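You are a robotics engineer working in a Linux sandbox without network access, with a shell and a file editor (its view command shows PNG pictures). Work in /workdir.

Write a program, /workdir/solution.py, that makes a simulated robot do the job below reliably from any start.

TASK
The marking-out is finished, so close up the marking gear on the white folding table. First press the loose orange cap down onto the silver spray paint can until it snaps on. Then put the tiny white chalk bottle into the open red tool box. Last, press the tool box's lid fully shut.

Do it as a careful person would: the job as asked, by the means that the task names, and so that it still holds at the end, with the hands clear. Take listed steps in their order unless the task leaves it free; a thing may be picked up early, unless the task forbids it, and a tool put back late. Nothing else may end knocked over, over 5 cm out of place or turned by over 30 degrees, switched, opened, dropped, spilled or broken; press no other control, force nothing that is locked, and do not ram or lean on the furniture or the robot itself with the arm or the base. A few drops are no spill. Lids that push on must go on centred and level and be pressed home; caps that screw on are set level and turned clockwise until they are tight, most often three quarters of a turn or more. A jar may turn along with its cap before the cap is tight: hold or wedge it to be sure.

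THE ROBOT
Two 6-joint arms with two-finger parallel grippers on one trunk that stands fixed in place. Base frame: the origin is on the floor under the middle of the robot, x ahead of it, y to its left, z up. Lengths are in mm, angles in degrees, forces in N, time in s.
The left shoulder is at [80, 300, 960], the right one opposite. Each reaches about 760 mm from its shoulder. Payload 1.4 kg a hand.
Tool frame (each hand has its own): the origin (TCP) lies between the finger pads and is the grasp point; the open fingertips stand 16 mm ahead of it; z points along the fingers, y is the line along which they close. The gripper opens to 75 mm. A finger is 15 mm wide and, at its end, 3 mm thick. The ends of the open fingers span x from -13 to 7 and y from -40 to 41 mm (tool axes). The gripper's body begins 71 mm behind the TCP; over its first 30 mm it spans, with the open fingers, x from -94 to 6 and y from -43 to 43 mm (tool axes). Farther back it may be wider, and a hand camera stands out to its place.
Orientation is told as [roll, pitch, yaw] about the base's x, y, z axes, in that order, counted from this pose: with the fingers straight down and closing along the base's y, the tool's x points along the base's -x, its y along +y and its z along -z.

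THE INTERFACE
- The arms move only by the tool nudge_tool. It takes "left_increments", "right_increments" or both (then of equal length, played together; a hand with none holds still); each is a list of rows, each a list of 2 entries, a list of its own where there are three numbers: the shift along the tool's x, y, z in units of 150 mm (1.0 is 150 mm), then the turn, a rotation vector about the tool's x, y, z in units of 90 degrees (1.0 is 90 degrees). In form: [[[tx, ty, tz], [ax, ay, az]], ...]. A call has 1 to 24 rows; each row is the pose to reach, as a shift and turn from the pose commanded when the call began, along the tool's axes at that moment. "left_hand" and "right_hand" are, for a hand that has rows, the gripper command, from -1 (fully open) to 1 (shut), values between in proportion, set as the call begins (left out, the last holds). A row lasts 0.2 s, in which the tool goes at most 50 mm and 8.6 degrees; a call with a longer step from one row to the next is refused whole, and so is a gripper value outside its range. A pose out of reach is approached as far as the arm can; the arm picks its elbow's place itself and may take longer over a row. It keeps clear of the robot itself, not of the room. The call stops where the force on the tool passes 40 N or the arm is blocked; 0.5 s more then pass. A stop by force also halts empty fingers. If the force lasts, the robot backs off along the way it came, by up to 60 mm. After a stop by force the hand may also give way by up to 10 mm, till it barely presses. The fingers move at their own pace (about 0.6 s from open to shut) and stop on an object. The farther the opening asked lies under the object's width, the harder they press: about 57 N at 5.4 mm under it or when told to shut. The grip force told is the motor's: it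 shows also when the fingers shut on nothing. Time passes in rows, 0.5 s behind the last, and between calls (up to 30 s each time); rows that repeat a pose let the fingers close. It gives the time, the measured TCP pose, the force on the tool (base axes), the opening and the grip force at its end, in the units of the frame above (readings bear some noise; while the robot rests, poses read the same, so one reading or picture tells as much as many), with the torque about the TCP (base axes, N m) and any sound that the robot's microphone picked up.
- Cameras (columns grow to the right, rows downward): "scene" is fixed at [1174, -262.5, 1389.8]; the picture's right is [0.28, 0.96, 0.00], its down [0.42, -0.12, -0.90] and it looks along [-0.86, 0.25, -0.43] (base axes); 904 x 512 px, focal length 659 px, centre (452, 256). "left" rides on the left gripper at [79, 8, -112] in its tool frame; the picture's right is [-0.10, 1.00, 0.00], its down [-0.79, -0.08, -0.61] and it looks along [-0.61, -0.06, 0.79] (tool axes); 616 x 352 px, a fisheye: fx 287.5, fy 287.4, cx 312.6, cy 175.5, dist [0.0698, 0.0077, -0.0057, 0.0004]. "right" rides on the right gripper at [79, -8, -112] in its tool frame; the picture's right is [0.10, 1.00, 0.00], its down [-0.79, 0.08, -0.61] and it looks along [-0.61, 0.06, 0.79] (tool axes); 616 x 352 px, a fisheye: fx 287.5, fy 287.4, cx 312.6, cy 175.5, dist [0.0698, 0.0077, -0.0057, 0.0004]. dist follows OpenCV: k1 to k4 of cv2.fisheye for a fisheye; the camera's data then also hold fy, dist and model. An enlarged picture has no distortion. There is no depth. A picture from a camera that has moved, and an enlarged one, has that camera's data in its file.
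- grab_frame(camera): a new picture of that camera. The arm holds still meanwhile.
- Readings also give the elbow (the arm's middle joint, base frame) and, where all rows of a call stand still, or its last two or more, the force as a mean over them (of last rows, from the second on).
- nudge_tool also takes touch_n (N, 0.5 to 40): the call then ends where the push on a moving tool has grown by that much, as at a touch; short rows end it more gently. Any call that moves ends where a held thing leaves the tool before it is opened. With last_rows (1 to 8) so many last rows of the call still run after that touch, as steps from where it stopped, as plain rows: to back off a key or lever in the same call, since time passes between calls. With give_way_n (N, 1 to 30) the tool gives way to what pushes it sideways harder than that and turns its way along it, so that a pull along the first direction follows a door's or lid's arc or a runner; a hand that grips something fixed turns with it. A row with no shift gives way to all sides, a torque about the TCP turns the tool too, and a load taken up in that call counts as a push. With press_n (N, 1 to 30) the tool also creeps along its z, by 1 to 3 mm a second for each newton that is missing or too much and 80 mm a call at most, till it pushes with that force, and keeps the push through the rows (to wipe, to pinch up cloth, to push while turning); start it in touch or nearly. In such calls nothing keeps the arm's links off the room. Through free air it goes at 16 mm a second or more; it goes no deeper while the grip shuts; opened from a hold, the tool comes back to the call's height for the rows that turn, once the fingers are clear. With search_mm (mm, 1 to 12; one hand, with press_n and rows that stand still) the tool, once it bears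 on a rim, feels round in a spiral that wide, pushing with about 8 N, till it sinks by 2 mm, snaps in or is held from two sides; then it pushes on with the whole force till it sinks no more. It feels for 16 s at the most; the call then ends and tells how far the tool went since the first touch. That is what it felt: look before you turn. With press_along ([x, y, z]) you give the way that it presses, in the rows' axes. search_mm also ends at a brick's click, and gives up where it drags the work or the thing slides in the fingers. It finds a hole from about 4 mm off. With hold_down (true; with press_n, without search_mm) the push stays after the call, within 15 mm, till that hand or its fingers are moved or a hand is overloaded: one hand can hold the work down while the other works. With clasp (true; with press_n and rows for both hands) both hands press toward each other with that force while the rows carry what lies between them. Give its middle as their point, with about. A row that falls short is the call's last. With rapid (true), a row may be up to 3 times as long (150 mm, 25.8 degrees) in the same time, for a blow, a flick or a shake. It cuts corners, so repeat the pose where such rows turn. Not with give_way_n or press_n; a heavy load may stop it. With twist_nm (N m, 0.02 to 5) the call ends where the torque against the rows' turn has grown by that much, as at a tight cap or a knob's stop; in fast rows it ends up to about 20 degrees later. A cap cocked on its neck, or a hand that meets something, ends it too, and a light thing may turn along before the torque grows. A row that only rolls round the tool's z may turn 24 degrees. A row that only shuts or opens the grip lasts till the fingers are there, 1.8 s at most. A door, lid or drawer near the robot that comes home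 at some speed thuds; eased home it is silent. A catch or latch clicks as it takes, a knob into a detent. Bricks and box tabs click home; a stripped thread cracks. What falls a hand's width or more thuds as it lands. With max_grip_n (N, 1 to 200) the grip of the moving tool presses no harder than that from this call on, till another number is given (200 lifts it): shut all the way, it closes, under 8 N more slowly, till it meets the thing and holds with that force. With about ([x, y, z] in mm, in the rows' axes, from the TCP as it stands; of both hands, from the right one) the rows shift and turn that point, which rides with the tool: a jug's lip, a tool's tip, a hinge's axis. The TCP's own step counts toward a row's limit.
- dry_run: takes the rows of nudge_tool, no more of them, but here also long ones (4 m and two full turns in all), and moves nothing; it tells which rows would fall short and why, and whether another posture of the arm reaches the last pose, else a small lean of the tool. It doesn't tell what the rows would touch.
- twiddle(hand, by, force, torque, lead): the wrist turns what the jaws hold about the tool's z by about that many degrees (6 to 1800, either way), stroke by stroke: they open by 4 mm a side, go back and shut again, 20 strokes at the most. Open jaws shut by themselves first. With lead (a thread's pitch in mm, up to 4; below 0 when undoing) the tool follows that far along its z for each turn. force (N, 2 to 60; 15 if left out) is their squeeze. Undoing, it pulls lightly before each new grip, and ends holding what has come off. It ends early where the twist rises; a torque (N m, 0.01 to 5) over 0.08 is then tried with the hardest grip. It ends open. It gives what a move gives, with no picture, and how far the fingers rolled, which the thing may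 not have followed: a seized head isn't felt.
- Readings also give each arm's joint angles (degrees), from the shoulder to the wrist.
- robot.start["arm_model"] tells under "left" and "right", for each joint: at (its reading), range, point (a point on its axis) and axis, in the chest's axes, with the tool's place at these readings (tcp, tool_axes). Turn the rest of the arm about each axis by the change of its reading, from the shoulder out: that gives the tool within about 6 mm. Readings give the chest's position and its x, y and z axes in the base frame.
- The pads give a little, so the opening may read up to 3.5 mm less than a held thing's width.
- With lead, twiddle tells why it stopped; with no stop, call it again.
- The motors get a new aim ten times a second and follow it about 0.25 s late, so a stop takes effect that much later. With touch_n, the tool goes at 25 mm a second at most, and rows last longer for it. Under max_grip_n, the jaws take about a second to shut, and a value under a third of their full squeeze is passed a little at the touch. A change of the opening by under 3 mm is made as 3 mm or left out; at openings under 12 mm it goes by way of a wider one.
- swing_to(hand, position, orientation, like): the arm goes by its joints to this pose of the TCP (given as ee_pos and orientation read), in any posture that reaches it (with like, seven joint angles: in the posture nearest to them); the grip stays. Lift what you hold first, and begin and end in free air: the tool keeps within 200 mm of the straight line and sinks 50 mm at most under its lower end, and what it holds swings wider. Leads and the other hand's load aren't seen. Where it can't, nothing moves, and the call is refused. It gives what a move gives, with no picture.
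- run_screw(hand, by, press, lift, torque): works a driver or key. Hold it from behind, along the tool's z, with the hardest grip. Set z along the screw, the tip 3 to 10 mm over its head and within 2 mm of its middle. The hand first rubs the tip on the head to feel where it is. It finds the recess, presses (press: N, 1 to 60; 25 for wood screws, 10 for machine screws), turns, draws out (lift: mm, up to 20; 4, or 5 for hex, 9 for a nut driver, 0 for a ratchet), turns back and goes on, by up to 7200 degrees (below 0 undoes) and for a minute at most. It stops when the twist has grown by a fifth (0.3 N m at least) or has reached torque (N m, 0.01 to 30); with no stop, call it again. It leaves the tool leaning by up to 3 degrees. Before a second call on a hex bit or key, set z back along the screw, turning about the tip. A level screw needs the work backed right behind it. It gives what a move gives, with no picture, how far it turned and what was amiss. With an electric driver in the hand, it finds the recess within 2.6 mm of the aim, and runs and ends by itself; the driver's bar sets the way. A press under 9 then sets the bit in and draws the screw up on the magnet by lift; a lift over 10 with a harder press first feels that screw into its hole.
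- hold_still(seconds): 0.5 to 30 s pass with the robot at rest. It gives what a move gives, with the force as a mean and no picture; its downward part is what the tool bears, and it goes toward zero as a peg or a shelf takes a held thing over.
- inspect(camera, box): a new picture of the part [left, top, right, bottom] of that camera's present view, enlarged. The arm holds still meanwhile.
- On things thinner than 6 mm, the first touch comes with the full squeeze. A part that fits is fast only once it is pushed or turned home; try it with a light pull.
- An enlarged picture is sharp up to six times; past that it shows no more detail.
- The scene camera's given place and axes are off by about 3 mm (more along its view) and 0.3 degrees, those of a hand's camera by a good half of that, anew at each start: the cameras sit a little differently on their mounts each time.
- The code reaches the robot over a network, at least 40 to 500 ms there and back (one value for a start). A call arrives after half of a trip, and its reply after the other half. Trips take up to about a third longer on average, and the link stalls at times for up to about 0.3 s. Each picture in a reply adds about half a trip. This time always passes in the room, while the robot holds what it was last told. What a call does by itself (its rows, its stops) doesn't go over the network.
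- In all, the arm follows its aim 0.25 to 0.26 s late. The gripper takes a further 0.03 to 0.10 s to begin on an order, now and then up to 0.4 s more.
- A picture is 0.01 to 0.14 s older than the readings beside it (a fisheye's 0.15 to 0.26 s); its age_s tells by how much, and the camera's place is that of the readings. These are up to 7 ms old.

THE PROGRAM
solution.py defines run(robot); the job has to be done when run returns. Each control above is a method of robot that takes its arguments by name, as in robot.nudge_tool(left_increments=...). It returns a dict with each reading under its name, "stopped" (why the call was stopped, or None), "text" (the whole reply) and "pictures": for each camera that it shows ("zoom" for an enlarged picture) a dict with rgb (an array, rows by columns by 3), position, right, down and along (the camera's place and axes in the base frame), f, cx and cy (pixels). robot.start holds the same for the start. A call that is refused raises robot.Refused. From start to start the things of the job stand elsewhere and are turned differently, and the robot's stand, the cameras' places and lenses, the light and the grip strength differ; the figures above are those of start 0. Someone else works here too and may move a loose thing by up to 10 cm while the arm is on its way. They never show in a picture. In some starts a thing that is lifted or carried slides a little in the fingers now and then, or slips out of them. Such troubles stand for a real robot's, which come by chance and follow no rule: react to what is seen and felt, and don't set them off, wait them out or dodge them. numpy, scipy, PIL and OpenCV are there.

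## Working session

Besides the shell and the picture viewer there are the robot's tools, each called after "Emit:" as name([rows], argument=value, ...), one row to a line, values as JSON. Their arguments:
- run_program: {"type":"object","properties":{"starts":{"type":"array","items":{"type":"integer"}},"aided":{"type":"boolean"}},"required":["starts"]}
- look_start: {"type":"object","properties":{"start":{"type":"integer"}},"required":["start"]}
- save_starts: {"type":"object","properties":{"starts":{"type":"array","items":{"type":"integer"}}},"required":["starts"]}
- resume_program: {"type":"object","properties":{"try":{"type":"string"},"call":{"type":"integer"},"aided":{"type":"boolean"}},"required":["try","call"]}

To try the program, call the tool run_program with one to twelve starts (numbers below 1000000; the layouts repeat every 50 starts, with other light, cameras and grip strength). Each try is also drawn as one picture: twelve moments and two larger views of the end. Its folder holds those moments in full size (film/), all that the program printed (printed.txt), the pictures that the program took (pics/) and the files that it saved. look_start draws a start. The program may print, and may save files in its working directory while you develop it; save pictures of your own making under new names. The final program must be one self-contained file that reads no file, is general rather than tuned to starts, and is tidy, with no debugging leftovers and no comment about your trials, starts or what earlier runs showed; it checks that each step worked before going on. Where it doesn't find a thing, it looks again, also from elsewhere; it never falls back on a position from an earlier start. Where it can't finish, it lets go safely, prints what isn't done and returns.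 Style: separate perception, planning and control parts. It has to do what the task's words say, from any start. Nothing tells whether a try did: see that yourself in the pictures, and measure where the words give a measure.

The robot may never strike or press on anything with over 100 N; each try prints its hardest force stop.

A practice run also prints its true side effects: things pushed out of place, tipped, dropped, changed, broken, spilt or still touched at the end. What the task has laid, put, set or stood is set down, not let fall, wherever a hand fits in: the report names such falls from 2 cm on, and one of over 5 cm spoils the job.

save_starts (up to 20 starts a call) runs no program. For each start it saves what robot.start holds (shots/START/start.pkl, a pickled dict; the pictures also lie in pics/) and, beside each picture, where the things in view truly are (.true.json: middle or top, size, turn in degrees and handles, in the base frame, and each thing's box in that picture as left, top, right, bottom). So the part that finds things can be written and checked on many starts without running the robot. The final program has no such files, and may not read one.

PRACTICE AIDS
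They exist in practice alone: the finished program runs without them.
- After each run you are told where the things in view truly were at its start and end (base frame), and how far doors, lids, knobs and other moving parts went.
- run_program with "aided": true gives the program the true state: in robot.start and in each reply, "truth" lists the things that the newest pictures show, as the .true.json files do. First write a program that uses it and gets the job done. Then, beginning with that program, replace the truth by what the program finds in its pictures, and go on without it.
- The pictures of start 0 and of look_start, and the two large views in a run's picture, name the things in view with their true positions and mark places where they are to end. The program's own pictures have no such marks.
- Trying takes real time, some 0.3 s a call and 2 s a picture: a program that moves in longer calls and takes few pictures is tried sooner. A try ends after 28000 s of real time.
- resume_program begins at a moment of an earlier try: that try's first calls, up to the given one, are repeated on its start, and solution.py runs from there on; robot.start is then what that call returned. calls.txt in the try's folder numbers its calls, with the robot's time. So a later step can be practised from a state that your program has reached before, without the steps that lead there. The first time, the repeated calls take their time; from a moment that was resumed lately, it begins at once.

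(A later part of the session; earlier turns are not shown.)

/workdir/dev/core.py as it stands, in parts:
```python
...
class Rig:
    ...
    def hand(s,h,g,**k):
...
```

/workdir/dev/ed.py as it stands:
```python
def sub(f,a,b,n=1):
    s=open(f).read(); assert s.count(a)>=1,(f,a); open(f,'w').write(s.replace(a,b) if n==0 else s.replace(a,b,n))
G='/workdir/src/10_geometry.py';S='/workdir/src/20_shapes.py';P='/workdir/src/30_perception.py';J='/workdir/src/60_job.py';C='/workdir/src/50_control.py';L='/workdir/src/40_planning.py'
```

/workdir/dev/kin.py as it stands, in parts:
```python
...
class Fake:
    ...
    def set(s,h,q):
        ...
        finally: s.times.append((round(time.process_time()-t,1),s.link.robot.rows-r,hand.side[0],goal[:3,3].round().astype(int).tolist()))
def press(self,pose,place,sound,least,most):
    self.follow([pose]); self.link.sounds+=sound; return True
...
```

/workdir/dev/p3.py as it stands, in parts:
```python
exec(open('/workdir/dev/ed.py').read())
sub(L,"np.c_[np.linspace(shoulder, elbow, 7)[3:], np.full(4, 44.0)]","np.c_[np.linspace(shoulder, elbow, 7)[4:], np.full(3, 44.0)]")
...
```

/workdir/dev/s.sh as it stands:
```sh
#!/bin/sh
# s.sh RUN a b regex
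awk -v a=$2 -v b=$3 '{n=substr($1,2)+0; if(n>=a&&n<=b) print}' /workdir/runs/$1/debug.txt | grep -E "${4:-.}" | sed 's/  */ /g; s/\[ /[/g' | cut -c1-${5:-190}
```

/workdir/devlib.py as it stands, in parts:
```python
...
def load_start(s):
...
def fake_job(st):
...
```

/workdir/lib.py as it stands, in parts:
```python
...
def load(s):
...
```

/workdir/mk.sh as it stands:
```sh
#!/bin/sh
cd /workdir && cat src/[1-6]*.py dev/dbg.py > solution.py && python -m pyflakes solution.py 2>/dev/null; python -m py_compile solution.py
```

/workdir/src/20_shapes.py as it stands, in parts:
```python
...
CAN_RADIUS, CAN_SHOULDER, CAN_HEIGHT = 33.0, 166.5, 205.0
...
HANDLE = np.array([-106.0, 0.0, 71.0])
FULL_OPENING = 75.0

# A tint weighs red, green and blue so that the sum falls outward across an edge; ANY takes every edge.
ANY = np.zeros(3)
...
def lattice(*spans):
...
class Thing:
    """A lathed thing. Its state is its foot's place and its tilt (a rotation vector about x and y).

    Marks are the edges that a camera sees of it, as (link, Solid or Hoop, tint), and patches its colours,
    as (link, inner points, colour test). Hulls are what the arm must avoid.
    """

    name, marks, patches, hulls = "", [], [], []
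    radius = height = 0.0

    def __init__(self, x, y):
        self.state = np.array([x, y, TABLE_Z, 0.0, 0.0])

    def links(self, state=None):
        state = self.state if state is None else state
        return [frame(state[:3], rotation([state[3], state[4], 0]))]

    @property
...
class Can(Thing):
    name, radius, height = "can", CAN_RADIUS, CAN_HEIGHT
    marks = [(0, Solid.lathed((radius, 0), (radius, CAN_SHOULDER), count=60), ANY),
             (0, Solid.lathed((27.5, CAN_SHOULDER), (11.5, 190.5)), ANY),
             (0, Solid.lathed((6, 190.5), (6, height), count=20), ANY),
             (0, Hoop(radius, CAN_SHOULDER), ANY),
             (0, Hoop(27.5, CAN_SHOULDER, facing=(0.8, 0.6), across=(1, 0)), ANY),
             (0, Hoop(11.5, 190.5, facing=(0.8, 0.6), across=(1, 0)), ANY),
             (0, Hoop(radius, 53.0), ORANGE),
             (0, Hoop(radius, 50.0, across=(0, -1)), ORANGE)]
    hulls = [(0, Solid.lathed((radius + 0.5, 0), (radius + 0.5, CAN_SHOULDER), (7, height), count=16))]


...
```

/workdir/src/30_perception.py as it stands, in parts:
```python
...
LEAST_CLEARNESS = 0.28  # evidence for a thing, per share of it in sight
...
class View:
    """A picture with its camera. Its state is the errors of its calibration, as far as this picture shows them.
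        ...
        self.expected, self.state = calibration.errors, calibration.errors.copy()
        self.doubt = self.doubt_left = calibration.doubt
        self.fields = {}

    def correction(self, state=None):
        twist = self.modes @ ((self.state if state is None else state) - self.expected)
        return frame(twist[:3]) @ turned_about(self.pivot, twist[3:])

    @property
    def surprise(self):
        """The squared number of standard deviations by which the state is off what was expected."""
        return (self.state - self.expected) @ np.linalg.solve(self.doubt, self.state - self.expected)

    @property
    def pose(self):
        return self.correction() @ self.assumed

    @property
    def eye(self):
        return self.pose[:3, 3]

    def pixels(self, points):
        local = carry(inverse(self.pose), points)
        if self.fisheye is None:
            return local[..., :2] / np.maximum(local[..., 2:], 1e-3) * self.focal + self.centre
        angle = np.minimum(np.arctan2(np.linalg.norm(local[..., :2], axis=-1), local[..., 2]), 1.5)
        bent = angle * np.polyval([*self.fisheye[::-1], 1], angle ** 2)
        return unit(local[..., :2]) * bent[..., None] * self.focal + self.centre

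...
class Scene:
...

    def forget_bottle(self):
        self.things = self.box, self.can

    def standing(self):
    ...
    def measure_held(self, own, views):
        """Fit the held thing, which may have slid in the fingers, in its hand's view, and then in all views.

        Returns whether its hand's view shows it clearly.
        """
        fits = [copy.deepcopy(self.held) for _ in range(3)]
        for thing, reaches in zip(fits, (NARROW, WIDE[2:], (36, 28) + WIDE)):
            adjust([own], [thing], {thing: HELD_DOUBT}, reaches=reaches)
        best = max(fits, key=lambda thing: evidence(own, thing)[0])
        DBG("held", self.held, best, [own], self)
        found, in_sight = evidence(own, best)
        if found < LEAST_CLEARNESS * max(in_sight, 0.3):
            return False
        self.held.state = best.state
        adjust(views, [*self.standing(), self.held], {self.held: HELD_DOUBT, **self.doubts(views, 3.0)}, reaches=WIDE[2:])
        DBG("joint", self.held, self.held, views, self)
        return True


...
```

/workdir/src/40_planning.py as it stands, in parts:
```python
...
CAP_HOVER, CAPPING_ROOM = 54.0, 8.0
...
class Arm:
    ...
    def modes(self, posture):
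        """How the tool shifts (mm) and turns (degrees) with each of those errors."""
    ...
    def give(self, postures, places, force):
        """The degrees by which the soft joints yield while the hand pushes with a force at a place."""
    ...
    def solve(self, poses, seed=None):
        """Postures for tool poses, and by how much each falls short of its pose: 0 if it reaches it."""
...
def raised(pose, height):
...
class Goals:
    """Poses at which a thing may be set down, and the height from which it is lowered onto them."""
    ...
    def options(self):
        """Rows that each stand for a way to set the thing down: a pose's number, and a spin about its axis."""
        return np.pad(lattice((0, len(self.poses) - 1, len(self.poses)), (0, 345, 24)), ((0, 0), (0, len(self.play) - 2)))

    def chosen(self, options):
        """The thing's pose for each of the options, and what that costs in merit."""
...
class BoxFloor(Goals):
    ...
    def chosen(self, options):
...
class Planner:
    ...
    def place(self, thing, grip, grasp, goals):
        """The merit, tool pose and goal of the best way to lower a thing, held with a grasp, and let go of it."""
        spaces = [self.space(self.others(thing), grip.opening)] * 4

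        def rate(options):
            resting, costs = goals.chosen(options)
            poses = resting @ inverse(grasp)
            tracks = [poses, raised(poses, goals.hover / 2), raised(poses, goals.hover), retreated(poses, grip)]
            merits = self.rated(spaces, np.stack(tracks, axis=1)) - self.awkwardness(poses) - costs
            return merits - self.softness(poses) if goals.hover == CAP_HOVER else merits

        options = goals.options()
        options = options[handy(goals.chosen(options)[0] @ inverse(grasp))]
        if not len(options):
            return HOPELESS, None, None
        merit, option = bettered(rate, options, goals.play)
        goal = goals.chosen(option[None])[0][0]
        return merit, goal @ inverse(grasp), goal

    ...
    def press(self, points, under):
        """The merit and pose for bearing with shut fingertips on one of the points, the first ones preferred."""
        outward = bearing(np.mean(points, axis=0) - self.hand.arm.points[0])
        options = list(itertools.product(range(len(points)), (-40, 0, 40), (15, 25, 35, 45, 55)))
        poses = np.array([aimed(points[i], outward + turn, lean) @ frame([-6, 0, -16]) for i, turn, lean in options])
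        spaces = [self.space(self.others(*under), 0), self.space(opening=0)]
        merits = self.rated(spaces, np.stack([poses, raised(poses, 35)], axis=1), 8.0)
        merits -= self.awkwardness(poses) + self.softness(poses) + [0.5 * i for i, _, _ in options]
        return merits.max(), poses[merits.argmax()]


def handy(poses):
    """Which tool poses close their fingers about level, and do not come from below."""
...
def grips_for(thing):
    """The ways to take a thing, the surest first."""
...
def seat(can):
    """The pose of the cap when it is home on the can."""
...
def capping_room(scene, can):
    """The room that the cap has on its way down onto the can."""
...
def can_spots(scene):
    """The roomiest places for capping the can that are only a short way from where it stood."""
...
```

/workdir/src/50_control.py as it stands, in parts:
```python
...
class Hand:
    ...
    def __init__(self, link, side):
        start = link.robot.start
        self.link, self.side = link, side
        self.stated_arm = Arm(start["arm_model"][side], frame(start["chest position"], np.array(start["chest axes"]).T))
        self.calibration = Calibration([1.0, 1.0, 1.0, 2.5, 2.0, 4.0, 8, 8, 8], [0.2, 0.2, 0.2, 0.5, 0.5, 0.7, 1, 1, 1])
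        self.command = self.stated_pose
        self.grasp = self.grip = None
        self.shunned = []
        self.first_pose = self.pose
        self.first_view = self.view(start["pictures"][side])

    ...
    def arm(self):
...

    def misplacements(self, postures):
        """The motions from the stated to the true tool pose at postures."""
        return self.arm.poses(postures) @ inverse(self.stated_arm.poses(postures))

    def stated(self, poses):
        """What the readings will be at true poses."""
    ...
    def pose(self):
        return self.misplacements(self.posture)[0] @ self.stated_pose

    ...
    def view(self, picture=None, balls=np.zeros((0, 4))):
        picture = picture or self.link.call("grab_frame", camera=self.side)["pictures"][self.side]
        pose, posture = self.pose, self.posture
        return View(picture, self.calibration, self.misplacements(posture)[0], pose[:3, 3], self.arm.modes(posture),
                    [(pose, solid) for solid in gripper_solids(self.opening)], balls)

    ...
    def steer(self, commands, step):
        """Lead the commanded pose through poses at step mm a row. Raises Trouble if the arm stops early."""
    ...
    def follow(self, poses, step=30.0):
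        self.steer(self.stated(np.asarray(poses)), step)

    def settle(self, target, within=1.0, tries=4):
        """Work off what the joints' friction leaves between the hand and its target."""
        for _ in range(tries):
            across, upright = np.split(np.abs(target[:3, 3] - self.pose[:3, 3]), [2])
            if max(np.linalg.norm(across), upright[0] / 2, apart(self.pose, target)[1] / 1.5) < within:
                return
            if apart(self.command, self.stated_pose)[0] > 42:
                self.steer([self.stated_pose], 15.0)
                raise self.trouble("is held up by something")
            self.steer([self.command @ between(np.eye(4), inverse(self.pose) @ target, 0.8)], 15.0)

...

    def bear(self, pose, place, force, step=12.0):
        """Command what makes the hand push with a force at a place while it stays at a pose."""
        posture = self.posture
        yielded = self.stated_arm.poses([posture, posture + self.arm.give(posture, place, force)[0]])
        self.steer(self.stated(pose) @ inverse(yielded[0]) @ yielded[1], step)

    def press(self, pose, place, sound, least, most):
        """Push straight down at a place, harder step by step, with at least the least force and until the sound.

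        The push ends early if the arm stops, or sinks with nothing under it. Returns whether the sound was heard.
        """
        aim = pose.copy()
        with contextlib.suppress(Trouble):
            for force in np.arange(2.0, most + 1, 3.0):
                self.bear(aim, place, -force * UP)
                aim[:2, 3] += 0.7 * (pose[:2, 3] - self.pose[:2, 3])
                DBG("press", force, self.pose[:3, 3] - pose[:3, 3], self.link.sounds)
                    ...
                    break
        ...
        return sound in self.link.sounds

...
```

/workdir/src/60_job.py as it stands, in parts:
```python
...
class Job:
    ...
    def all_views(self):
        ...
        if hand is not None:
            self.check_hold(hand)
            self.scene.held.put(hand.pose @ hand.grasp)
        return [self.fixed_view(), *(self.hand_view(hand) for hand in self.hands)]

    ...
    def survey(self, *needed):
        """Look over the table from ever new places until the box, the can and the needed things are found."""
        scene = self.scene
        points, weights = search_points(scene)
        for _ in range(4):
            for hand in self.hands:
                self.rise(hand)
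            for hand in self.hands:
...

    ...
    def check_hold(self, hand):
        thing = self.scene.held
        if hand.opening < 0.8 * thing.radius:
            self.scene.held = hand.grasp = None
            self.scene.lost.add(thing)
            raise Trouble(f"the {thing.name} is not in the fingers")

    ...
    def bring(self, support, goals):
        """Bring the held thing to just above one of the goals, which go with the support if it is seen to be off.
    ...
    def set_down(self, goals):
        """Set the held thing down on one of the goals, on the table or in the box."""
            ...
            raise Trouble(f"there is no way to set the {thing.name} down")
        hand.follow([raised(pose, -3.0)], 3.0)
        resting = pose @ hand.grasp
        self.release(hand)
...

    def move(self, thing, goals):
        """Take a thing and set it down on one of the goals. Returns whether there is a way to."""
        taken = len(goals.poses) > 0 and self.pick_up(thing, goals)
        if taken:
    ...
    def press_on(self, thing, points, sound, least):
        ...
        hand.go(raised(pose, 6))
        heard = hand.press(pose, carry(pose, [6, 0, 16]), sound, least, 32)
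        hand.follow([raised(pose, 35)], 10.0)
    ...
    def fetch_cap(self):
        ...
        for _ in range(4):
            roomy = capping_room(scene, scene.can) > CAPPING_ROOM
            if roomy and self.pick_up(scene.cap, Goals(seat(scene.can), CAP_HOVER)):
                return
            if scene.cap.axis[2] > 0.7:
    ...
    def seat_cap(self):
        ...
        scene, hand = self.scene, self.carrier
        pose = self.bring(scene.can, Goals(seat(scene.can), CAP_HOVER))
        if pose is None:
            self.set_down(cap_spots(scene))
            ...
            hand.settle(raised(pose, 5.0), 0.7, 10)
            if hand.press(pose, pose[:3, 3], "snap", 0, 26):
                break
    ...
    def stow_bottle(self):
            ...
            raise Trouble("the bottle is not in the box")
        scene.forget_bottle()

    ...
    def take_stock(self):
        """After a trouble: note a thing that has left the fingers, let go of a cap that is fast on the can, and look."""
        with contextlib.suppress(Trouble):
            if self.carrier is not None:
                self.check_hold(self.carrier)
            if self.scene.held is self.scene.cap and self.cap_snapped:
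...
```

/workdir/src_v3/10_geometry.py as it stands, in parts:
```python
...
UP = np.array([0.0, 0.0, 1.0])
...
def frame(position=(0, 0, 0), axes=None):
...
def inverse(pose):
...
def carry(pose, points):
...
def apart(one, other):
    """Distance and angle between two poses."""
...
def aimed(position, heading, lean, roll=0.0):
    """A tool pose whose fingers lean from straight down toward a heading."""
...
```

```bash
cd /workdir && dev/s.sh 024_start13 0 110 'found|joint|check tool' 150 | awk 'NR<8 || NR%3==0'; python - <<'E'
import pickle,glob,numpy as np
np.set_printoptions(precision=1,suppress=True,linewidth=170)
for d in sorted(glob.glob('/workdir/runs/02[45]*')):
    C=pickle.load(open(d+'/cal.pkl','rb')); k=max(i for i in C if len(C[i][0])==3); print(d[-10:],*C[k][0])
E
```

```text
[0 6s] found tool box [521.6 2. -0. 105. ] err [-8.4 -8. 0. ] 0.75(1.0) 0.52(0.4) 0.70(0.4) 8/0.6! 11/3.7! 26/0.7!
[8 7s] check tool box [520.7 -1.2 0.2 105. ] err [-9.3 -11.2 0. ] 0.62(1.0) 0.66(0.3) 0.62(0.3) 1/0.1 2/0.1 4/0.4
[8 11s] found cap [246.1 138.9 740. 0. 0. ] err [-13.9 -11.1 0. ] 1.04(0.8) 1.04(1.0) 1.06(1.0)
[8 19s] found can [361. 80.1 740. 0. 0. ] err [-12. -10.9 0.5] 0.61(0.6) 0.52(0.9) 0.53(0.9)
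[8 27s] found bottle [257.8 -65.9 740. 0. 0. ] err [-13.2 -12.9 0.5] 0.42(0.8) 0.41(1.0) 0.59(0.5)
[14 31s] check tool box [519.5 -2.7 0.2 105. ] err [-10.5 -12.7 0. ] 0.67(1.0) 0.86(0.5) 0.00(0.0) 1/0.1 5/0.3 8/1.2
[19 32s] check tool box [518.7 -3.1 0.3 105. ] err [-11.3 -13.1 0. ] 0.67(1.0) 0.84(0.5) 0.00(0.0) 0/0.0 1/0.0 3/0.5
[26 34s] joint cap [246.3 137.6 757.2 -0.3 0.9] err [-11.2 -10.2 1.2] 1.03(0.6) 0.85(0.1) 0.93(0.8)
[39 38s] check tool box [518.9 -3.1 0.3 105. ] err [-11.1 -13.1 0. ] 0.67(1.0) 0.86(0.5) 0.67(0.2) 0/0.0 0/0.0 2/0.3
[46 40s] joint cap [361.5 80.1 912.6 1. -0.7] err [-11.9 -10.4 1.6] 0.87(1.0) 0.99(0.7) 0.94(0.8)
[73 45s] check tool box [520.8 0.6 0. 105. ] err [-9.2 -9.4 0. ] 0.69(1.0) 0.67(0.3) 0.89(0.6) 0/0.0 1/0.3 1/0.2
[85 49s] check tool box [520.7 -0.1 0.1 105. ] err [-9.3 -10.1 0. ] 0.71(0.9) 0.96(0.1) 0.93(0.5) 0/0.0 6/1.5 1/0.2
[89 51s] joint bottle [520. -1.1 757.9 -0.2 0.2] err [-18.8 -8. -2.6] 0.00(0.0) 0.52(0.9) 0.13(0.4)
[100 53s] check tool box [520.2 0.5 0. 105. ] err [-9.8 -9.5 0. ] 0.69(0.9) 0.79(0.1) 0.91(0.4) 0/0.0 5/0.9 1/0.1
024_start1 [-2.1  2.9  3.3 -0.1 -0.1  0.1] [ 1.4  0.7 -2.7  3.   3.1  1.1  9.1  4.7 -6. ] [ -0.3   1.8  -1.6  -2.1  -1.1   0.3 -16.3  -8.6   4.1]
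24_start13 [ 3.2  1.   9.6 -0.5  0.4  0.1] [ 0.3  0.  -0.   2.1 -0.4 -1.7 -5.2 -7.8 -5.9] [ -0.6   1.3  -1.3   0.5   0.3  -0.  -19.  -12.    5.1]
24_start14 [ 2.2 -1.5  6.9 -0.1  0.2 -0.1] [-0.5  0.9 -0.7  0.7 -0.1 -3.1 -5.   5.5  8.4] [-0.1 -0.4  0.2  4.7  1.9 -4.5 14.5  3.9 -4.2]
24_start15 [ 1.   1.6  4.7 -0.   0.2 -0.3] [-1.5  1.6 -0.8 -0.8 -0.  -3.6 -6.8  2.3  3. ] [ 0.7  0.6 -1.   0.   2.1  1.8 -0.1  6.5  1.5]
24_start16 [ 1.5 -0.5  3.6  0.3  0.1 -0.1] [  0.   -0.3  -0.   -2.8  -1.4  -0.4 -19.3  11.    2.2] [-0.4  0.6 -0.5  1.  -0.8  0.8 -4.9 -1.8  1. ]
024_start7 [ 6.4 -1.1  4.2  0.2  0.5  0.1] [ -0.6  -0.6  -1.1   2.1   0.3  -1.4 -11.9   0.6   3.3] [ -0.6   0.8  -0.2  -2.   -1.4  -0.6 -15.7  -3.4   8. ]
025_start2 [ 1.1 -0.5  4.9 -0.2  0.1  0. ] [ 0.1  0.7  0.2  1.6  1.  -1.5  7.7 -3.3  5.2] [ 0.9 -0.8 -0.3  0.2  1.7 -0.6 -1.3  0.5 -3.4]
025_start9 [ 4.4  6.4  3.5 -0.4  0.4 -0. ] [ 0.7  0.5 -0.6 -0.5  1.2 -0.6 -2.  -6.8  4.2] [ -0.7   0.1   2.4  -5.8  -0.3   0.4 -12.2 -18.   15.4]
```

```bash
cd /workdir && cat > /tmp/ed6.py <<'E'
exec(open('/workdir/dev/ed.py').read())
def cut(s,a,b,new):
    i=s.index(a); j=s.index(b,i); return s[:i]+new+s[j:]
s=open(C).read()
s=cut(s,'''    def misplacements(self''','''    @property
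    def stated_pose''','''    @property
    def misplacement(self):
        """The motion from the stated to the true tool pose."""
        return self.arm.poses(self.posture)[0] @ inverse(self.stated_arm.poses(self.posture)[0])

    def commands(self, poses, force, lever=(0, 0, 0)):
        """What to command for true poses at which the hand pushes with a force at a point of the tool frame."""
        poses = np.asarray(poses)
        postures = self.arm.solve(poses)[0]
        strained = postures + self.arm.give(postures, poses[:, :3, :3] @ lever + poses[:, :3, 3], force)
        return self.stated_arm.poses(strained) @ inverse(self.arm.poses(postures)) @ poses

''')
s=s.replace('self.misplacements(self.posture)[0] @ self.stated_pose','self.misplacement @ self.stated_pose')
s=s.replace('''        pose, posture = self.pose, self.posture
        return View(picture, self.calibration, self.misplacements(posture)[0], pose[:3, 3], self.arm.modes(posture),''','''        pose = self.pose
        return View(picture, self.calibration, self.misplacement, pose[:3, 3], self.arm.modes(self.posture),''')
s=s.replace('self.steer(self.stated(np.asarray(poses)), step)','self.steer(self.commands(poses, self.load * UP), step)')
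s=s.replace('''        self.shunned = []
''','''        self.load, self.shunned = 0.0, []
''')
s=s.replace('''            if apart(self.command, self.stated_pose)[0] > 42:
                self.steer([self.stated_pose], 15.0)''','''            if apart(self.command, self.commands([self.pose], self.load * UP)[0])[0] > 42:
                self.follow([self.pose], 15.0)''')
s=cut(s,'    def bear(self','    def press(self','')
s=s.replace('def press(self, pose, place, sound, least, most):','def press(self, pose, lever, sound, least, most):')
s=s.replace('"""Push straight down at a place, harder step by step, with at least the least force and until the sound.','"""Push straight down at a point of the tool frame, ever harder, with the least force at least and until the sound.')
s=s.replace('self.bear(aim, place, -force * UP)','self.steer(self.commands([aim], -force * UP, lever), 12.0)')
open(C,'w').write(s)
sub(J,'hand.press(pose, carry(pose, [6, 0, 16]), sound','hand.press(pose, FINGERTIP, sound')
sub(J,'hand.press(pose, pose[:3, 3], "snap"','hand.press(pose, (0, 0, 0), "snap"')
sub(L,'@ frame([-6, 0, -16]) for','@ frame(-FINGERTIP) for')
sub(S,'FULL_OPENING = 75.0\n','FULL_OPENING = 75.0\nFINGERTIP = np.array([6.0, 0.0, 16.0])\n')
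sub(S,'''    radius = height = 0.0
''','''    radius = height = weight = 0.0
''')
sub(S,'''    name, radius, height = "can", CAN_RADIUS, CAN_HEIGHT''','''    name, radius, height, weight = "can", CAN_RADIUS, CAN_HEIGHT, 4.0''')
sub(J,'''        self.check_hold(hand)
        hand.follow([self.planners''','''        hand.load = thing.weight
        self.check_hold(hand)
        hand.follow([self.planners''')
sub(J,'''        if hand.opening < 0.8 * thing.radius:
            self.scene.held = hand.grasp = None
''','''        if hand.opening < 0.8 * thing.radius:
            self.scene.held, hand.grasp, hand.load = None, None, 0.0
''')
sub(J,'''        hand.follow([raised(pose, -3.0)], 3.0)
''','''        hand.load = 0.0
        hand.follow([raised(pose, -3.0)], 3.0)
''')
sub(J,'''        scene = self.scene
        for _ in range(4):
            roomy''','''        scene = self.scene
        if scene.held is scene.can:
            self.set_down(can_spots(scene))
        for _ in range(4):
            roomy''')
sub(J,'''        pose = self.bring(scene.can, Goals(seat(scene.can), CAP_HOVER))
        if pose is None:''','''        roomy = capping_room(scene, scene.can) > CAPPING_ROOM
        pose = self.bring(scene.can, Goals(seat(scene.can), CAP_HOVER)) if roomy else None
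        if pose is None:''')
sub(J,'''        with contextlib.suppress(Trouble):
            if self.scene.held is not None:
                self.set_down''','''        self.scene.forget(*self.scene.lost - {self.scene.box})
        with contextlib.suppress(Trouble):
            if self.scene.held is not None:
                self.set_down''')
sub(J,'scene.forget_bottle()','scene.forget(bottle)')
sub(P,'''    def forget_bottle(self):
        self.things = self.box, self.can
''','''    def forget(self, *things):
        self.things = tuple(thing for thing in self.things if thing not in things)
        self.lost.difference_update(things)
''')
sub(P,'''        if found < LEAST_CLEARNESS * max(in_sight, 0.3):
            return False''','''        if in_sight < 0.45 or found < LEAST_CLEARNESS * in_sight:
            return False''')
sub(L,'''        options = goals.options()
        options = options[handy(goals.chosen(options)[0] @ inverse(grasp))]
        if not len(options):''','''        options = goals.options()
        options = options[handy(goals.chosen(options)[0] @ inverse(grasp))]
        if not len(options):''')
sub(L,'''        return np.pad(lattice((0, len(self.poses) - 1, len(self.poses)), (0, 345, 24)), ((0, 0), (0, len(self.play) - 2)))''','''        options = np.zeros((24 * len(self.poses), len(self.play)))
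        options[:, 0], options[:, 1] = np.divmod(np.arange(len(options)) * 15, 360)
        return options''')
sub('/workdir/dev/kin.py','def press(self,pose,place','def press(self,pose,lever')
E
python /tmp/ed6.py && grep -n "stated(\|misplacements" src/*.py dev/*.py; OMP_NUM_THREADS=1 python -c "
import sys; sys.path.insert(0,'dev')
from devlib import *
st,T=load_start(9); job=fake_job(st); sc=job.scene
for t in sc.things: t.state=T[t.name].state.copy()
sc.lost=set()
print(job.planners[job.hands[0]].place(sc.can,grips_for(sc.can)[0],np.eye(4),Goals([])))
h=job.hands[0]; p=aimed([450,0,875],0,70); print(h.commands([p],4*UP)[0][:3,3])
"
```

```text
(-200.0, None, None)
[460.   -7.8 902.3]
```

```bash
cd /workdir && python - <<'E'
exec(open('/workdir/dev/ed.py').read())
sub(J,'taken = len(goals.poses) > 0 and self.pick_up','taken = self.pick_up')
E
./mk.sh; OMP_NUM_THREADS=1 python dev/kin.py 2
```

```text
2 20s rows 530 l-200/h135 r-200/h135 l14/h38 r12/h38 P23(z0,t0) l22/h135 r22/h135 P25(z0,t0) l29/h38 r-200/h38 P29(z166,t0) l-200/h42 r-200/h42 l13/h68 r1/h68 P17(z24,t22) l-784 r-805 l-236 r25 l32 r33 [(6.9, 54, 'l', [576, 14, 856])]
```

Emit:
run_program(starts=[9,2], aided=true)

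```text
start 9: the program ran to its end; ended at 299 s after 234 calls; force stops 0; side effects: none; picture: runs/026_start9/film.png
truly, at the start (base frame, mm): marking paint can middle [443.0, 15.0, 842.0], turned -1.0 degrees; chalk bottle middle [397.0, -60.0, 777.0], turned -163.0 degrees; tool box middle [666.0, -36.0, 801.0], turned 83.0 degrees; tool box lid middle [492.0, -16.0, 957.0], turned to 105.0 degrees (shut 0.0, open 105.0); delivery note middle [520.0, 340.0, 740.0], its own corners [[446.0, 181.0, 740.0], [652.0, 225.0, 740.0], [594.0, 499.0, 740.0], [388.0, 455.0, 740.0]], 100% lying open; marking paint cap middle [360.0, 100.0, 768.0], turned 0.0 degrees; white screw carton middle [572.0, -515.0, 875.0], turned -4.0 degrees; travel mug lid middle [700.0, 465.0, 938.0], turned 0.0 degrees; travel mug middle [700.0, 465.0, 833.0], turned 0.0 degrees
truly, at the end (base frame, mm): marking paint can middle [407.0, 10.0, 842.0], turned -14.0 degrees; chalk bottle middle [397.0, -60.0, 777.0], turned -163.0 degrees; tool box middle [681.0, -29.0, 801.0], turned 86.0 degrees; tool box lid middle [506.0, -15.0, 957.0], turned to 105.0 degrees (shut 0.0, open 105.0); marking paint cap middle [407.0, 10.0, 933.0], turned 45.0 degrees; delivery note middle [520.0, 340.0, 740.0], its own corners [[446.0, 181.0, 740.0], [652.0, 225.0, 740.0], [594.0, 499.0, 740.0], [388.0, 455.0, 740.0]], 100% lying open; white screw carton middle [572.0, -515.0, 875.0], turned -4.0 degrees
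truly, parts that move: tool box lid turns from 0 (shut) to 105 (open) degrees: 105 at the start, 102.4 to 105 on the way, 105 at the end
stow_bottle: the right hand is held up by something
stow_bottle: there is no way to bring the bottle into the box
stow_bottle: there is no way to bring the bottle into the box
stow_bottle: there is no way to bring the bottle into the box
stow_bottle: there is no way to bring the bottle into the box
stow_bottle: there is no way to bring the bottle into the box
Stopped: it went wrong too often. Not done: put the chalk bottle into the tool box; press the lid shut.

start 2: the program ran to its end; ended at 465 s after 268 calls; force stops 0; side effects: chalk bottle was let fall 2 cm into its place; picture: runs/026_start2/film.png
truly, at the start (base frame, mm): marking paint can middle [345.0, 56.0, 842.0], turned -84.0 degrees; chalk bottle middle [392.0, -140.0, 777.0], turned -44.0 degrees; tool box middle [568.0, -98.0, 801.0], turned 91.0 degrees; tool box lid middle [393.0, -101.0, 957.0], turned to 105.0 degrees (shut 0.0, open 105.0); delivery note middle [420.0, 290.0, 740.0], its own corners [[346.0, 131.0, 740.0], [552.0, 175.0, 740.0], [494.0, 449.0, 740.0], [288.0, 405.0, 740.0]], 100% lying open; travel mug lid middle [600.0, 415.0, 938.0], turned 0.0 degrees; travel mug middle [600.0, 415.0, 833.0], turned 0.0 degrees; marking paint cap middle [260.0, 50.0, 768.0], turned 0.0 degrees; screw box middle [530.0, -510.0, 775.0], turned -4.0 degrees; screw box middle [412.0, -510.0, 775.0], turned -4.0 degrees; site radio volume dial middle [814.0, -267.0, 838.0], turned to 0.0 degrees (shut 0.0, open 120.0); white screw carton middle [472.0, -565.0, 875.0], turned -4.0 degrees; site radio middle [850.0, -197.0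, 782.0], turned 0.0 degrees; folding plan table middle [578.0, 617.0, 370.0], turned 0.0 degrees; mobile phone middle [830.0, -20.0, 744.0], turned 75.0 degrees; site radio tuning dial middle [886.0, -267.0, 838.0], turned to 0.0 degrees (shut 0.0, open 180.0)
truly, at the end (base frame, mm): marking paint can middle [309.0, 33.0, 842.0], turned -55.0 degrees; tool box middle [581.0, -97.0, 801.0], turned 93.0 degrees; tool box lid middle [582.0, -97.0, 907.0], turned to -0.0 degrees (shut 0.0, open 105.0); marking paint cap middle [309.0, 33.0, 933.0], turned -154.0 degrees; delivery note middle [420.0, 290.0, 740.0], its own corners [[346.0, 131.0, 740.0], [552.0, 175.0, 740.0], [494.0, 449.0, 740.0], [288.0, 405.0, 740.0]], 100% lying open; travel mug lid middle [600.0, 415.0, 938.0], turned 0.0 degrees; screw box middle [412.0, -510.0, 775.0], turned -4.0 degrees; white screw carton middle [472.0, -565.0, 875.0], turned -4.0 degrees; travel mug middle [600.0, 415.0, 833.0], turned 0.0 degrees; screw box middle [530.0, -510.0, 775.0], turned -4.0 degrees; screw box middle [412.0, -630.0, 775.0], turned -4.0 degrees
truly, parts that move: tool box lid turns from 0 (shut) to 105 (open) degrees: 105 at the start, -0 to 105 on the way, -0 at the end; site radio volume dial turns from 0 (shut) to 120 (open) degrees: 0 at the start, 0 to 0 on the way, 0 at the end; site radio tuning dial turns from 0 (shut) to 180 (open) degrees: 0 at the start, 0 to 0 on the way, 0 at the end; orange carton back flap turns from 0 (shut) to 200 (open) degrees: 118 at the start, 118 to 118 on the way, 118 at the end
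stow_bottle: the left hand was stopped: stopped in row 5 (left hand): the held thing left the tool; the commanded pose is now the measured one
```

```bash
cd /workdir && dev/s.sh 026_start9 100 200 'plan|place|EVENT|grip|found|joint|check tool' 170 | head -24; echo; dev/s.sh 026_start2 150 300 'plan|place|EVENT|grip|found|joint|lid|check tool' 170
```

```text
[106 61s] check tool box [678.9 -52.9 172.8 105. ] err [12.9 -16.9 0. ] 0.55(0.9) 0.87(0.4) 0.84(0.7) 0/0.0 2/0.3 0/0.1
[106 61s] joint cap [414.4 -2.1 934.5 0.1 -0.1] err [7.3 -12.2 0.5] 0.81(0.7) 0.76(0.8) 0.90(0.8)
[114 63s] check tool box [679. -53. 172.9 105. ] err [13. -17. 0.] 0.56(0.9) 0.87(0.4) 0.83(0.7) 0/0.0 0/0.0 0/0.0
[114 63s] joint cap [413. -2.2 930.3 0.2 0.4] err [7.2 -12.3 1.3] 0.81(0.7) 0.75(0.8) 0.89(0.8)
[122 64s] check tool box [678.9 -52.8 172.9 105. ] err [12.9 -16.8 0. ] 0.57(0.9) 0.88(0.5) 0.84(0.7) 0/0.0 0/0.1 1/0.1
[122 65s] joint cap [413.4 -1.4 910.8 0.1 0.2] err [7.5 -12.5 0.8] 0.76(0.5) 0.69(0.6) 0.98(0.4)
[132 65s] EVENT None stopped in row 2 (left hand): the arm was blocked; the commanded pose is now the measured one
[140 66s] check tool box [679.2 -52.8 172.9 105. ] err [13.2 -16.8 0. ] 0.55(0.9) 0.87(0.5) 0.83(0.7) 0/0.0 1/0.1 0/0.1
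[140 67s] joint cap [413. -3. 933.4 0. -0. ] err [8. -13. 0.4] 0.82(0.7) 0.76(0.8) 0.91(0.8)
[148 68s] check tool box [679.4 -52.6 172.9 105. ] err [13.4 -16.6 0. ] 0.55(0.9) 0.89(0.4) 0.84(0.7) 0/0.0 1/0.1 0/0.0
[148 69s] joint cap [413.6 -3.6 933.2 -0.1 0.1] err [7.6 -12.5 1.2] 0.81(0.7) 0.78(0.8) 0.90(0.8)
[154 70s] check tool box [679.3 -52.5 172.9 105. ] err [13.3 -16.5 0. ] 0.57(0.9) 0.89(0.4) 0.83(0.7) 0/0.0 0/0.1 0/0.1
[154 71s] joint cap [413.8 -2.6 911.4 0.4 0.5] err [7. -12.8 0.4] 0.68(0.4) 0.65(0.5) 0.99(0.4)
[162 71s] EVENT snap None
[164 71s] grip left_hand -1.0 75.0 0.2 [412.3, 11.1, 939.0]
[168 72s] check tool box [679.1 -52.6 173.1 105. ] err [13.1 -16.6 0. ] 0.60(0.9) 0.89(0.5) 0.84(0.8) 0/0.0 2/0.5 1/0.0
[168 73s] plan left [-200.0] Grip(height=42, shallow=0, opening=55, force=15, back=44, up=0) None
[168 75s] plan right [-200.0] Grip(height=42, shallow=0, opening=55, force=15, back=44, up=0) None
[168 77s] plan left [-200.0] Grip(height=68, shallow=7, opening=44, force=15, back=0, up=25.0) None
[168 78s] plan right [0.1] Grip(height=68, shallow=7, opening=44, force=15, back=0, up=25.0) [402.9 -77.1 812.9] z[0.18, 0.68, -0.71]
[171 79s] grip right_hand -0.17 44.0 0.1 [262.6, -311.5, 1055.5]
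[176 80s] check tool box [685.2 -50.9 175. 105. ] err [10.2 -18.9 0. ] 0.65(0.9) 0.81(0.6) 0.88(0.3) 0/0.1 1/0.6 14/0.6
[181 82s] check tool box [689.6 -47.4 175.2 105. ] err [8.6 -18.4 0. ] 0.64(0.9) 0.83(0.6) 0.87(0.3) 0/0.0 1/0.0 2/0.8
[189 84s] check tool box [692.3 -47. 175.8 105. ] err [11.3 -18. 0. ] 0.62(1.0) 0.77(0.2) 0.86(0.6) 0/0.0 2/0.9 2/0.5

[151 74s] check tool box [572. -97.5 181. 105. ] err [4. 0.5 0. ] 0.95(1.0) 0.85(0.6) 0.88(0.9) 0/0.0 4/0.2 1/0.1
[151 75s] plan left [4.7] Grip(height=42, shallow=0, opening=55, force=15, back=44, up=0) [391.3 -140.5 782. ] z[0.86, -0.08, -0.5]
[151 76s] plan right [-200.0] Grip(height=42, shallow=0, opening=55, force=15, back=44, up=0) None
[151 76s] plan left [13.7] Grip(height=68, shallow=7, opening=44, force=15, back=0, up=25.0) [385.1 -138.3 810.4] z[0.88, -0.32, -0.34]
[151 77s] plan right [-200.0] Grip(height=68, shallow=7, opening=44, force=15, back=0, up=25.0) None
[152 77s] grip left_hand -0.17 44.1 0.1 [261.5, 28.9, 979.4]
[157 86s] check tool box [571.9 -97.3 180.9 105. ] err [3.9 0.7 0. ] 0.94(1.0) 0.87(0.5) 0.88(0.9) 0/0.0 5/0.5 1/0.1
[163 87s] check tool box [571.8 -97.3 180.9 105. ] err [3.8 0.7 0. ] 0.94(1.0) 0.78(0.4) 0.90(0.8) 0/0.0 0/0.3 1/0.1
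[167 87s] grip left_hand 1.0 22.6 11.7 [378.8, -141.8, 814.8]
[171 89s] check tool box [571.5 -97.5 180.9 105. ] err [3.5 0.5 0. ] 0.95(1.0) 0.82(0.4) 0.90(0.8) 0/0.0 2/0.2 1/0.1
[171 89s] joint bottle [361.3 -128.1 746.1 -0.2 -2.5] err [-2.3 -1.9 0.5] 0.36(0.6) 0.46(0.9) 0.46(0.9)
[171 89s] place 19.4 [[0.6 0.8 0.1 580.1]
[172 96s] EVENT None stopped in row 5 (left hand): the held thing left the tool; the commanded pose is now the measured one
[175 97s] check tool box [571.6 -97.6 180.9 105. ] err [3.6 0.4 0. ] 0.94(1.0) 0.95(0.3) 0.90(0.6) 0/0.0 3/0.1 1/0.2
[181 98s] check tool box [571.2 -97.8 180.9 105. ] err [3.2 0.2 0. ] 0.95(1.0) 0.85(0.3) 0.77(0.6) 0/0.0 4/1.0 4/1.2
[181 120s] found bottle [346.8 -142.3 740. 0. 0. ] err [-1.2 -2.3 0.5] 0.00(0.0) 0.45(1.0) 0.57(1.0)
[181 123s] plan left [12.4] Grip(height=42, shallow=0, opening=55, force=15, back=44, up=0) [346.8 -142.3 782. ] z[0.59, -0.49, -0.64]
[181 124s] plan right [-200.0] Grip(height=42, shallow=0, opening=55, force=15, back=44, up=0) None
[181 125s] plan left [19.4] Grip(height=68, shallow=7, opening=44, force=15, back=0, up=25.0) [342.3 -137.9 811. ] z[0.64, -0.64, -0.42]
[181 126s] plan right [11.6] Grip(height=68, shallow=7, opening=44, force=15, back=0, up=25.0) [343.1 -146.7 812. ] z[0.53, 0.63, -0.57]
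[183 126s] grip left_hand -0.17 44.4 0.0 [196.9, 135.1, 1012.7]
[188 128s] check tool box [571.5 -97.9 180.9 105. ] err [3.5 0.1 0. ] 0.94(1.0) 0.85(0.3) 0.86(0.9) 0/0.0 2/0.9 4/1.1
[193 129s] check tool box [571.9 -97.7 180.9 105. ] err [3.9 0.3 0. ] 0.93(1.0) 0.88(0.3) 0.90(0.8) 0/0.0 2/0.2 1/0.2
[197 129s] grip left_hand 1.0 23.5 9.1 [335.8, -139.0, 816.4]
[201 131s] check tool box [571.6 -97.8 180.9 105. ] err [3.6 0.2 0. ] 0.94(1.0) 0.90(0.3) 0.90(0.8) 0/0.0 2/0.2 1/0.1
[201 131s] joint bottle [332.5 -123.9 747.7 -1.7 -2.3] err [-2. -1.8 0.2] 0.16(0.3) 0.48(0.9) 0.41(0.9)
[201 132s] place 20.8 [[0.8 0.5 0. 567. ]
[207 137s] check tool box [571.4 -98.5 180.8 105. ] err [3.4 -0.5 0. ] 0.91(0.9) 0.70(0.4) 0.87(0.9) 0/0.0 4/1.0 1/0.1
[212 139s] check tool box [571.4 -98.6 180.8 105. ] err [3.4 -0.6 0. ] 0.92(0.9) 0.86(0.1) 0.87(0.9) 0/0.0 2/0.3 0/0.1
[218 141s] check tool box [571.3 -98.5 180.8 105. ] err [3.3 -0.5 0. ] 0.92(0.9) 0.85(0.1) 0.85(0.9) 0/0.0 0/0.1 0/0.0
[220 141s] grip left_hand -0.17 44.1 0.1 [560.8, 13.5, 837.6]
[224 143s] check tool box [571.4 -98.3 180.8 105. ] err [3.4 -0.3 0. ] 0.92(0.9) 0.83(0.1) 0.86(0.9) 0/0.0 1/0.2 0/0.0
[224 143s] plan left [-768.8] [421.1 96.5 1018.5] z[-0.86, -0.1, -0.5][580.7 97.1 986.6] z[-0.99, -0.12, -0.05][717.2 100.8 868.5] z[-0.97, -0.01, -0.26]
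[224 143s] plan right [-819.6] [426.8 -297.4 1018.5] z[-0.86, 0.08, -0.5][586.3 -293.4 986.6] z[-0.99, 0.09, -0.05][722.8 -293.2 868.5] z[-0.97, -0.01, -0.26]
[224 143s] plan left [4.6] [361.3 -61.3 950.7] z[0.94, 0.01, -0.34][559.8 -58.5 947.8] z[0.72, 0.01, -0.7][531.2 -58.9 975.7] z[0.72, 0.01, -0.7]
[224 143s] plan right [25.2] [362.4 -141.3 950.7] z[0.94, 0.01, -0.34][563.1 -138.4 949.3] z[0.45, 0.01, -0.89][544.9 -138.7 985. ] z[0.45, 0.01, -0.89]
[226 144s] grip right_hand -0.2 44.9 0.1 [263.2, -324.6, 1068.9]
[230 145s] check tool box [571.1 -98.2 181.2 105. ] err [3.1 -0.2 0. ] 0.97(1.0) 0.85(0.7) 0.80(0.3) 0/0.0 4/0.6 4/1.0
[235 145s] grip right_hand 1.0 20.9 5.2 [362.8, -140.0, 949.8]
[239 146s] lid [582. -98.5 182.8 91.1]
[239 147s] check tool box [582.7 -98.4 182.8 91.1] err [4.7 -1.4 0. ] 0.88(1.0) 0.89(0.6) 0.83(0.4) 1/0.0 1/0.2 4/0.8
[242 147s] EVENT click None
[242 147s] grip right_hand -0.2 44.7 0.0 [574.4, -136.7, 944.2]
[247 149s] lid [583.2 -99. 183.3 -1.6]
[247 150s] check tool box [582.3 -99.5 183.3 -1.6] err [2.3 -2.5 0. ] 0.86(0.9) 0.97(0.7) 1.03(0.3) 0/0.0 2/0.1 6/0.6
[247 150s] plan left [31.9] [562.5 44. 936.6] z[0.58, -0.41, -0.71]
[247 150s] plan right [32.0] [617.1 -229.6 936.6] z[0.67, 0.23, -0.71]
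[248 150s] grip right_hand 1.0 0.0 35.9 [557.4, -141.8, 1011.4]
[253 151s] lid [582.2 -99.7 183.4 -1.6]
[253 152s] check tool box [582. -99.8 183.4 -1.6] err [2. -2.8 0. ] 0.86(0.8) 0.97(0.7) 0.97(0.5) 0/0.0 1/0.1 2/0.4
[265 153s] lid [582.1 -99.9 183.4 -1.6]
[265 154s] check tool box [581.9 -99.9 183.4 -1.6] err [0.9 -2.9 0. ] 0.86(0.8) 0.96(0.7) 0.99(0.5) 0/0.0 1/0.0 1/0.1
```

```bash
cd /workdir && cat dev/ov.py | head -30; python dev/tr.py 026_start9 right 171 187 box bottle | cut -c1-220; python dev/ov.py 026_start9 2 176:0 176:2 181:0 181:2
```

```text
# overlay: run, cols, calls (snapshots at that call)
import sys; sys.path.insert(0,'/workdir')
from devlib import *
import glob
run=sorted(glob.glob(f'/workdir/runs/{sys.argv[1]}*'))[0]
st,log=pickle.load(open(run+'/log.pkl','rb')); SN=pickle.load(open(run+'/snaps.pkl','rb'))
CL={'cap':Cap,'can':Can,'bottle':Bottle}
ims=[]
for a in sys.argv[3:]:
    a,_,which=a.partition(':'); n=int(a); things={}; vs=None
    for i,tag,name,state,views in SN:
        if i<=n and tag!='held':
            t=ToolBox(*state) if name=='tool box' else CL[name](0,0); t.state=state; things[name]=t
            if i==n: vs=views
    if n: pics=[list(log[j][2]['pictures'].values())[0] for j in range(n) if log[j][0] in('inspect','grab_frame')][-3:]
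    else: pics=[st['pictures'][c] for c in('scene','left','right')]
    for k,(p,(assumed,corr)) in enumerate(zip(pics,vs)):
        if which and str(k) not in which: continue
        v=bare(p); v.assumed=corr@assumed
        ims.append(draw(v,list(things.values()),k=616/v.size[0],text=f'{n}/{k}')[:420])
sheet(ims,int(sys.argv[2]))
171 nudge_ 1 [0 0 0] [0 0 0] -> [ 262.6 -311.5 1055.5] [  1.7 -29.2  16.4] F[-0.2  0.5  0.2] w44.0 t206.5   box[666. -36. 801.] bottle[397. -60. 777.]
172 nudge_ 12 [-51.6 149.8 271.4] [-35.5 -10.2 -47.8] -> [ 405.2 -101.6  872.5] [ -4.4 -45.8  79.8] F[-6.9 -1.1  5.2] w44.0 t209.6   box[667. -36. 801.] bottle[397. -60. 777.]
173 nudge_ 2 [19.9 15.2  5.5] [-3.1  2.5  2.9] -> [ 405.2 -102.9  866.7] [ -4.  -45.7  80. ] F[-1.7  2.2  7.2] w44.0 t210.6   box[675. -32. 801.] bottle[397. -60. 777.]
174 inspec  box[675. -32. 801.] bottle[397. -60. 777.]
175 grab_f  box[675. -32. 801.] bottle[397. -60. 777.]
176 grab_f  box[675. -32. 801.] bottle[397. -60. 777.]
177 nudge_ 4 [-18.2 -17.4  12.6] [ 3.3 -2.4 -2.3] -> [421.5 -93.  864.2] [ -7.2 -47.7  81. ] F[-5.6 -2.7  6.2] w44.0 t213.7   box[681. -29. 801.] bottle[397. -60. 777.]
178 nudge_ 4 [-31.9 -28.4 -15.5] [ 5.5 -5.2 -4.9] -> [424.3 -94.3 865.6] [ -8.1 -47.9  81.6] F[-3.3 -0.8  0.7] w44.0 t215.1   box[681. -29. 801.] bottle[397. -60. 777.]
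179 inspec  box[681. -29. 801.] bottle[397. -60. 777.]
180 grab_f  box[681. -29. 801.] bottle[397. -60. 777.]
181 grab_f  box[681. -29. 801.] bottle[397. -60. 777.]
182 nudge_ 7 [-100.   -18.2  -87.3] [ 5.8 -7.1 -5.3] -> [429.5 -93.1 989.9] [-20.6 -52.3  91.3] F[ 2.1  0.6 -3.2] w44.0 t219.0   box[681. -29. 801.] bottle[397. -60. 777.]
183 nudge_ -> [429.6 -93.2 990.1] [-20.7 -52.3  91.3] F[ 0.1  1.  -1.6] w44.0 t221.4   box[681. -29. 801.] bottle[397. -60. 777.]
184 nudge_ -> [429.6 -93.2 990.2] [-20.7 -52.3  91.3] F[ 1.4  0.9 -2. ] w44.0 t222.1   box[681. -29. 801.] bottle[397. -60. 777.]
185 nudge_ 9 [  20.1  197.5 -115.7] [ 2.7 40.9 26.1] -> [ 205.8 -140.7  998.8] [  0.5 -15.4  52.1] F[ 0.8 -1.4 -2.2] w44.0 t224.8   box[681. -29. 801.] bottle[397. -60. 777.]
186 nudge_ 1 [-0.5  1.5 -3.7] [ 0.2 -0.5  0.1] -> [ 204.  -140.1 1002.4] [  0.3 -15.9  51.9] F[ 0.2 -0.1 -1.7] w44.0 t225.6   box[681. -29. 801.] bottle[397. -60. 777.]
187 inspec  box[681. -29. 801.] bottle[397. -60. 777.]
```

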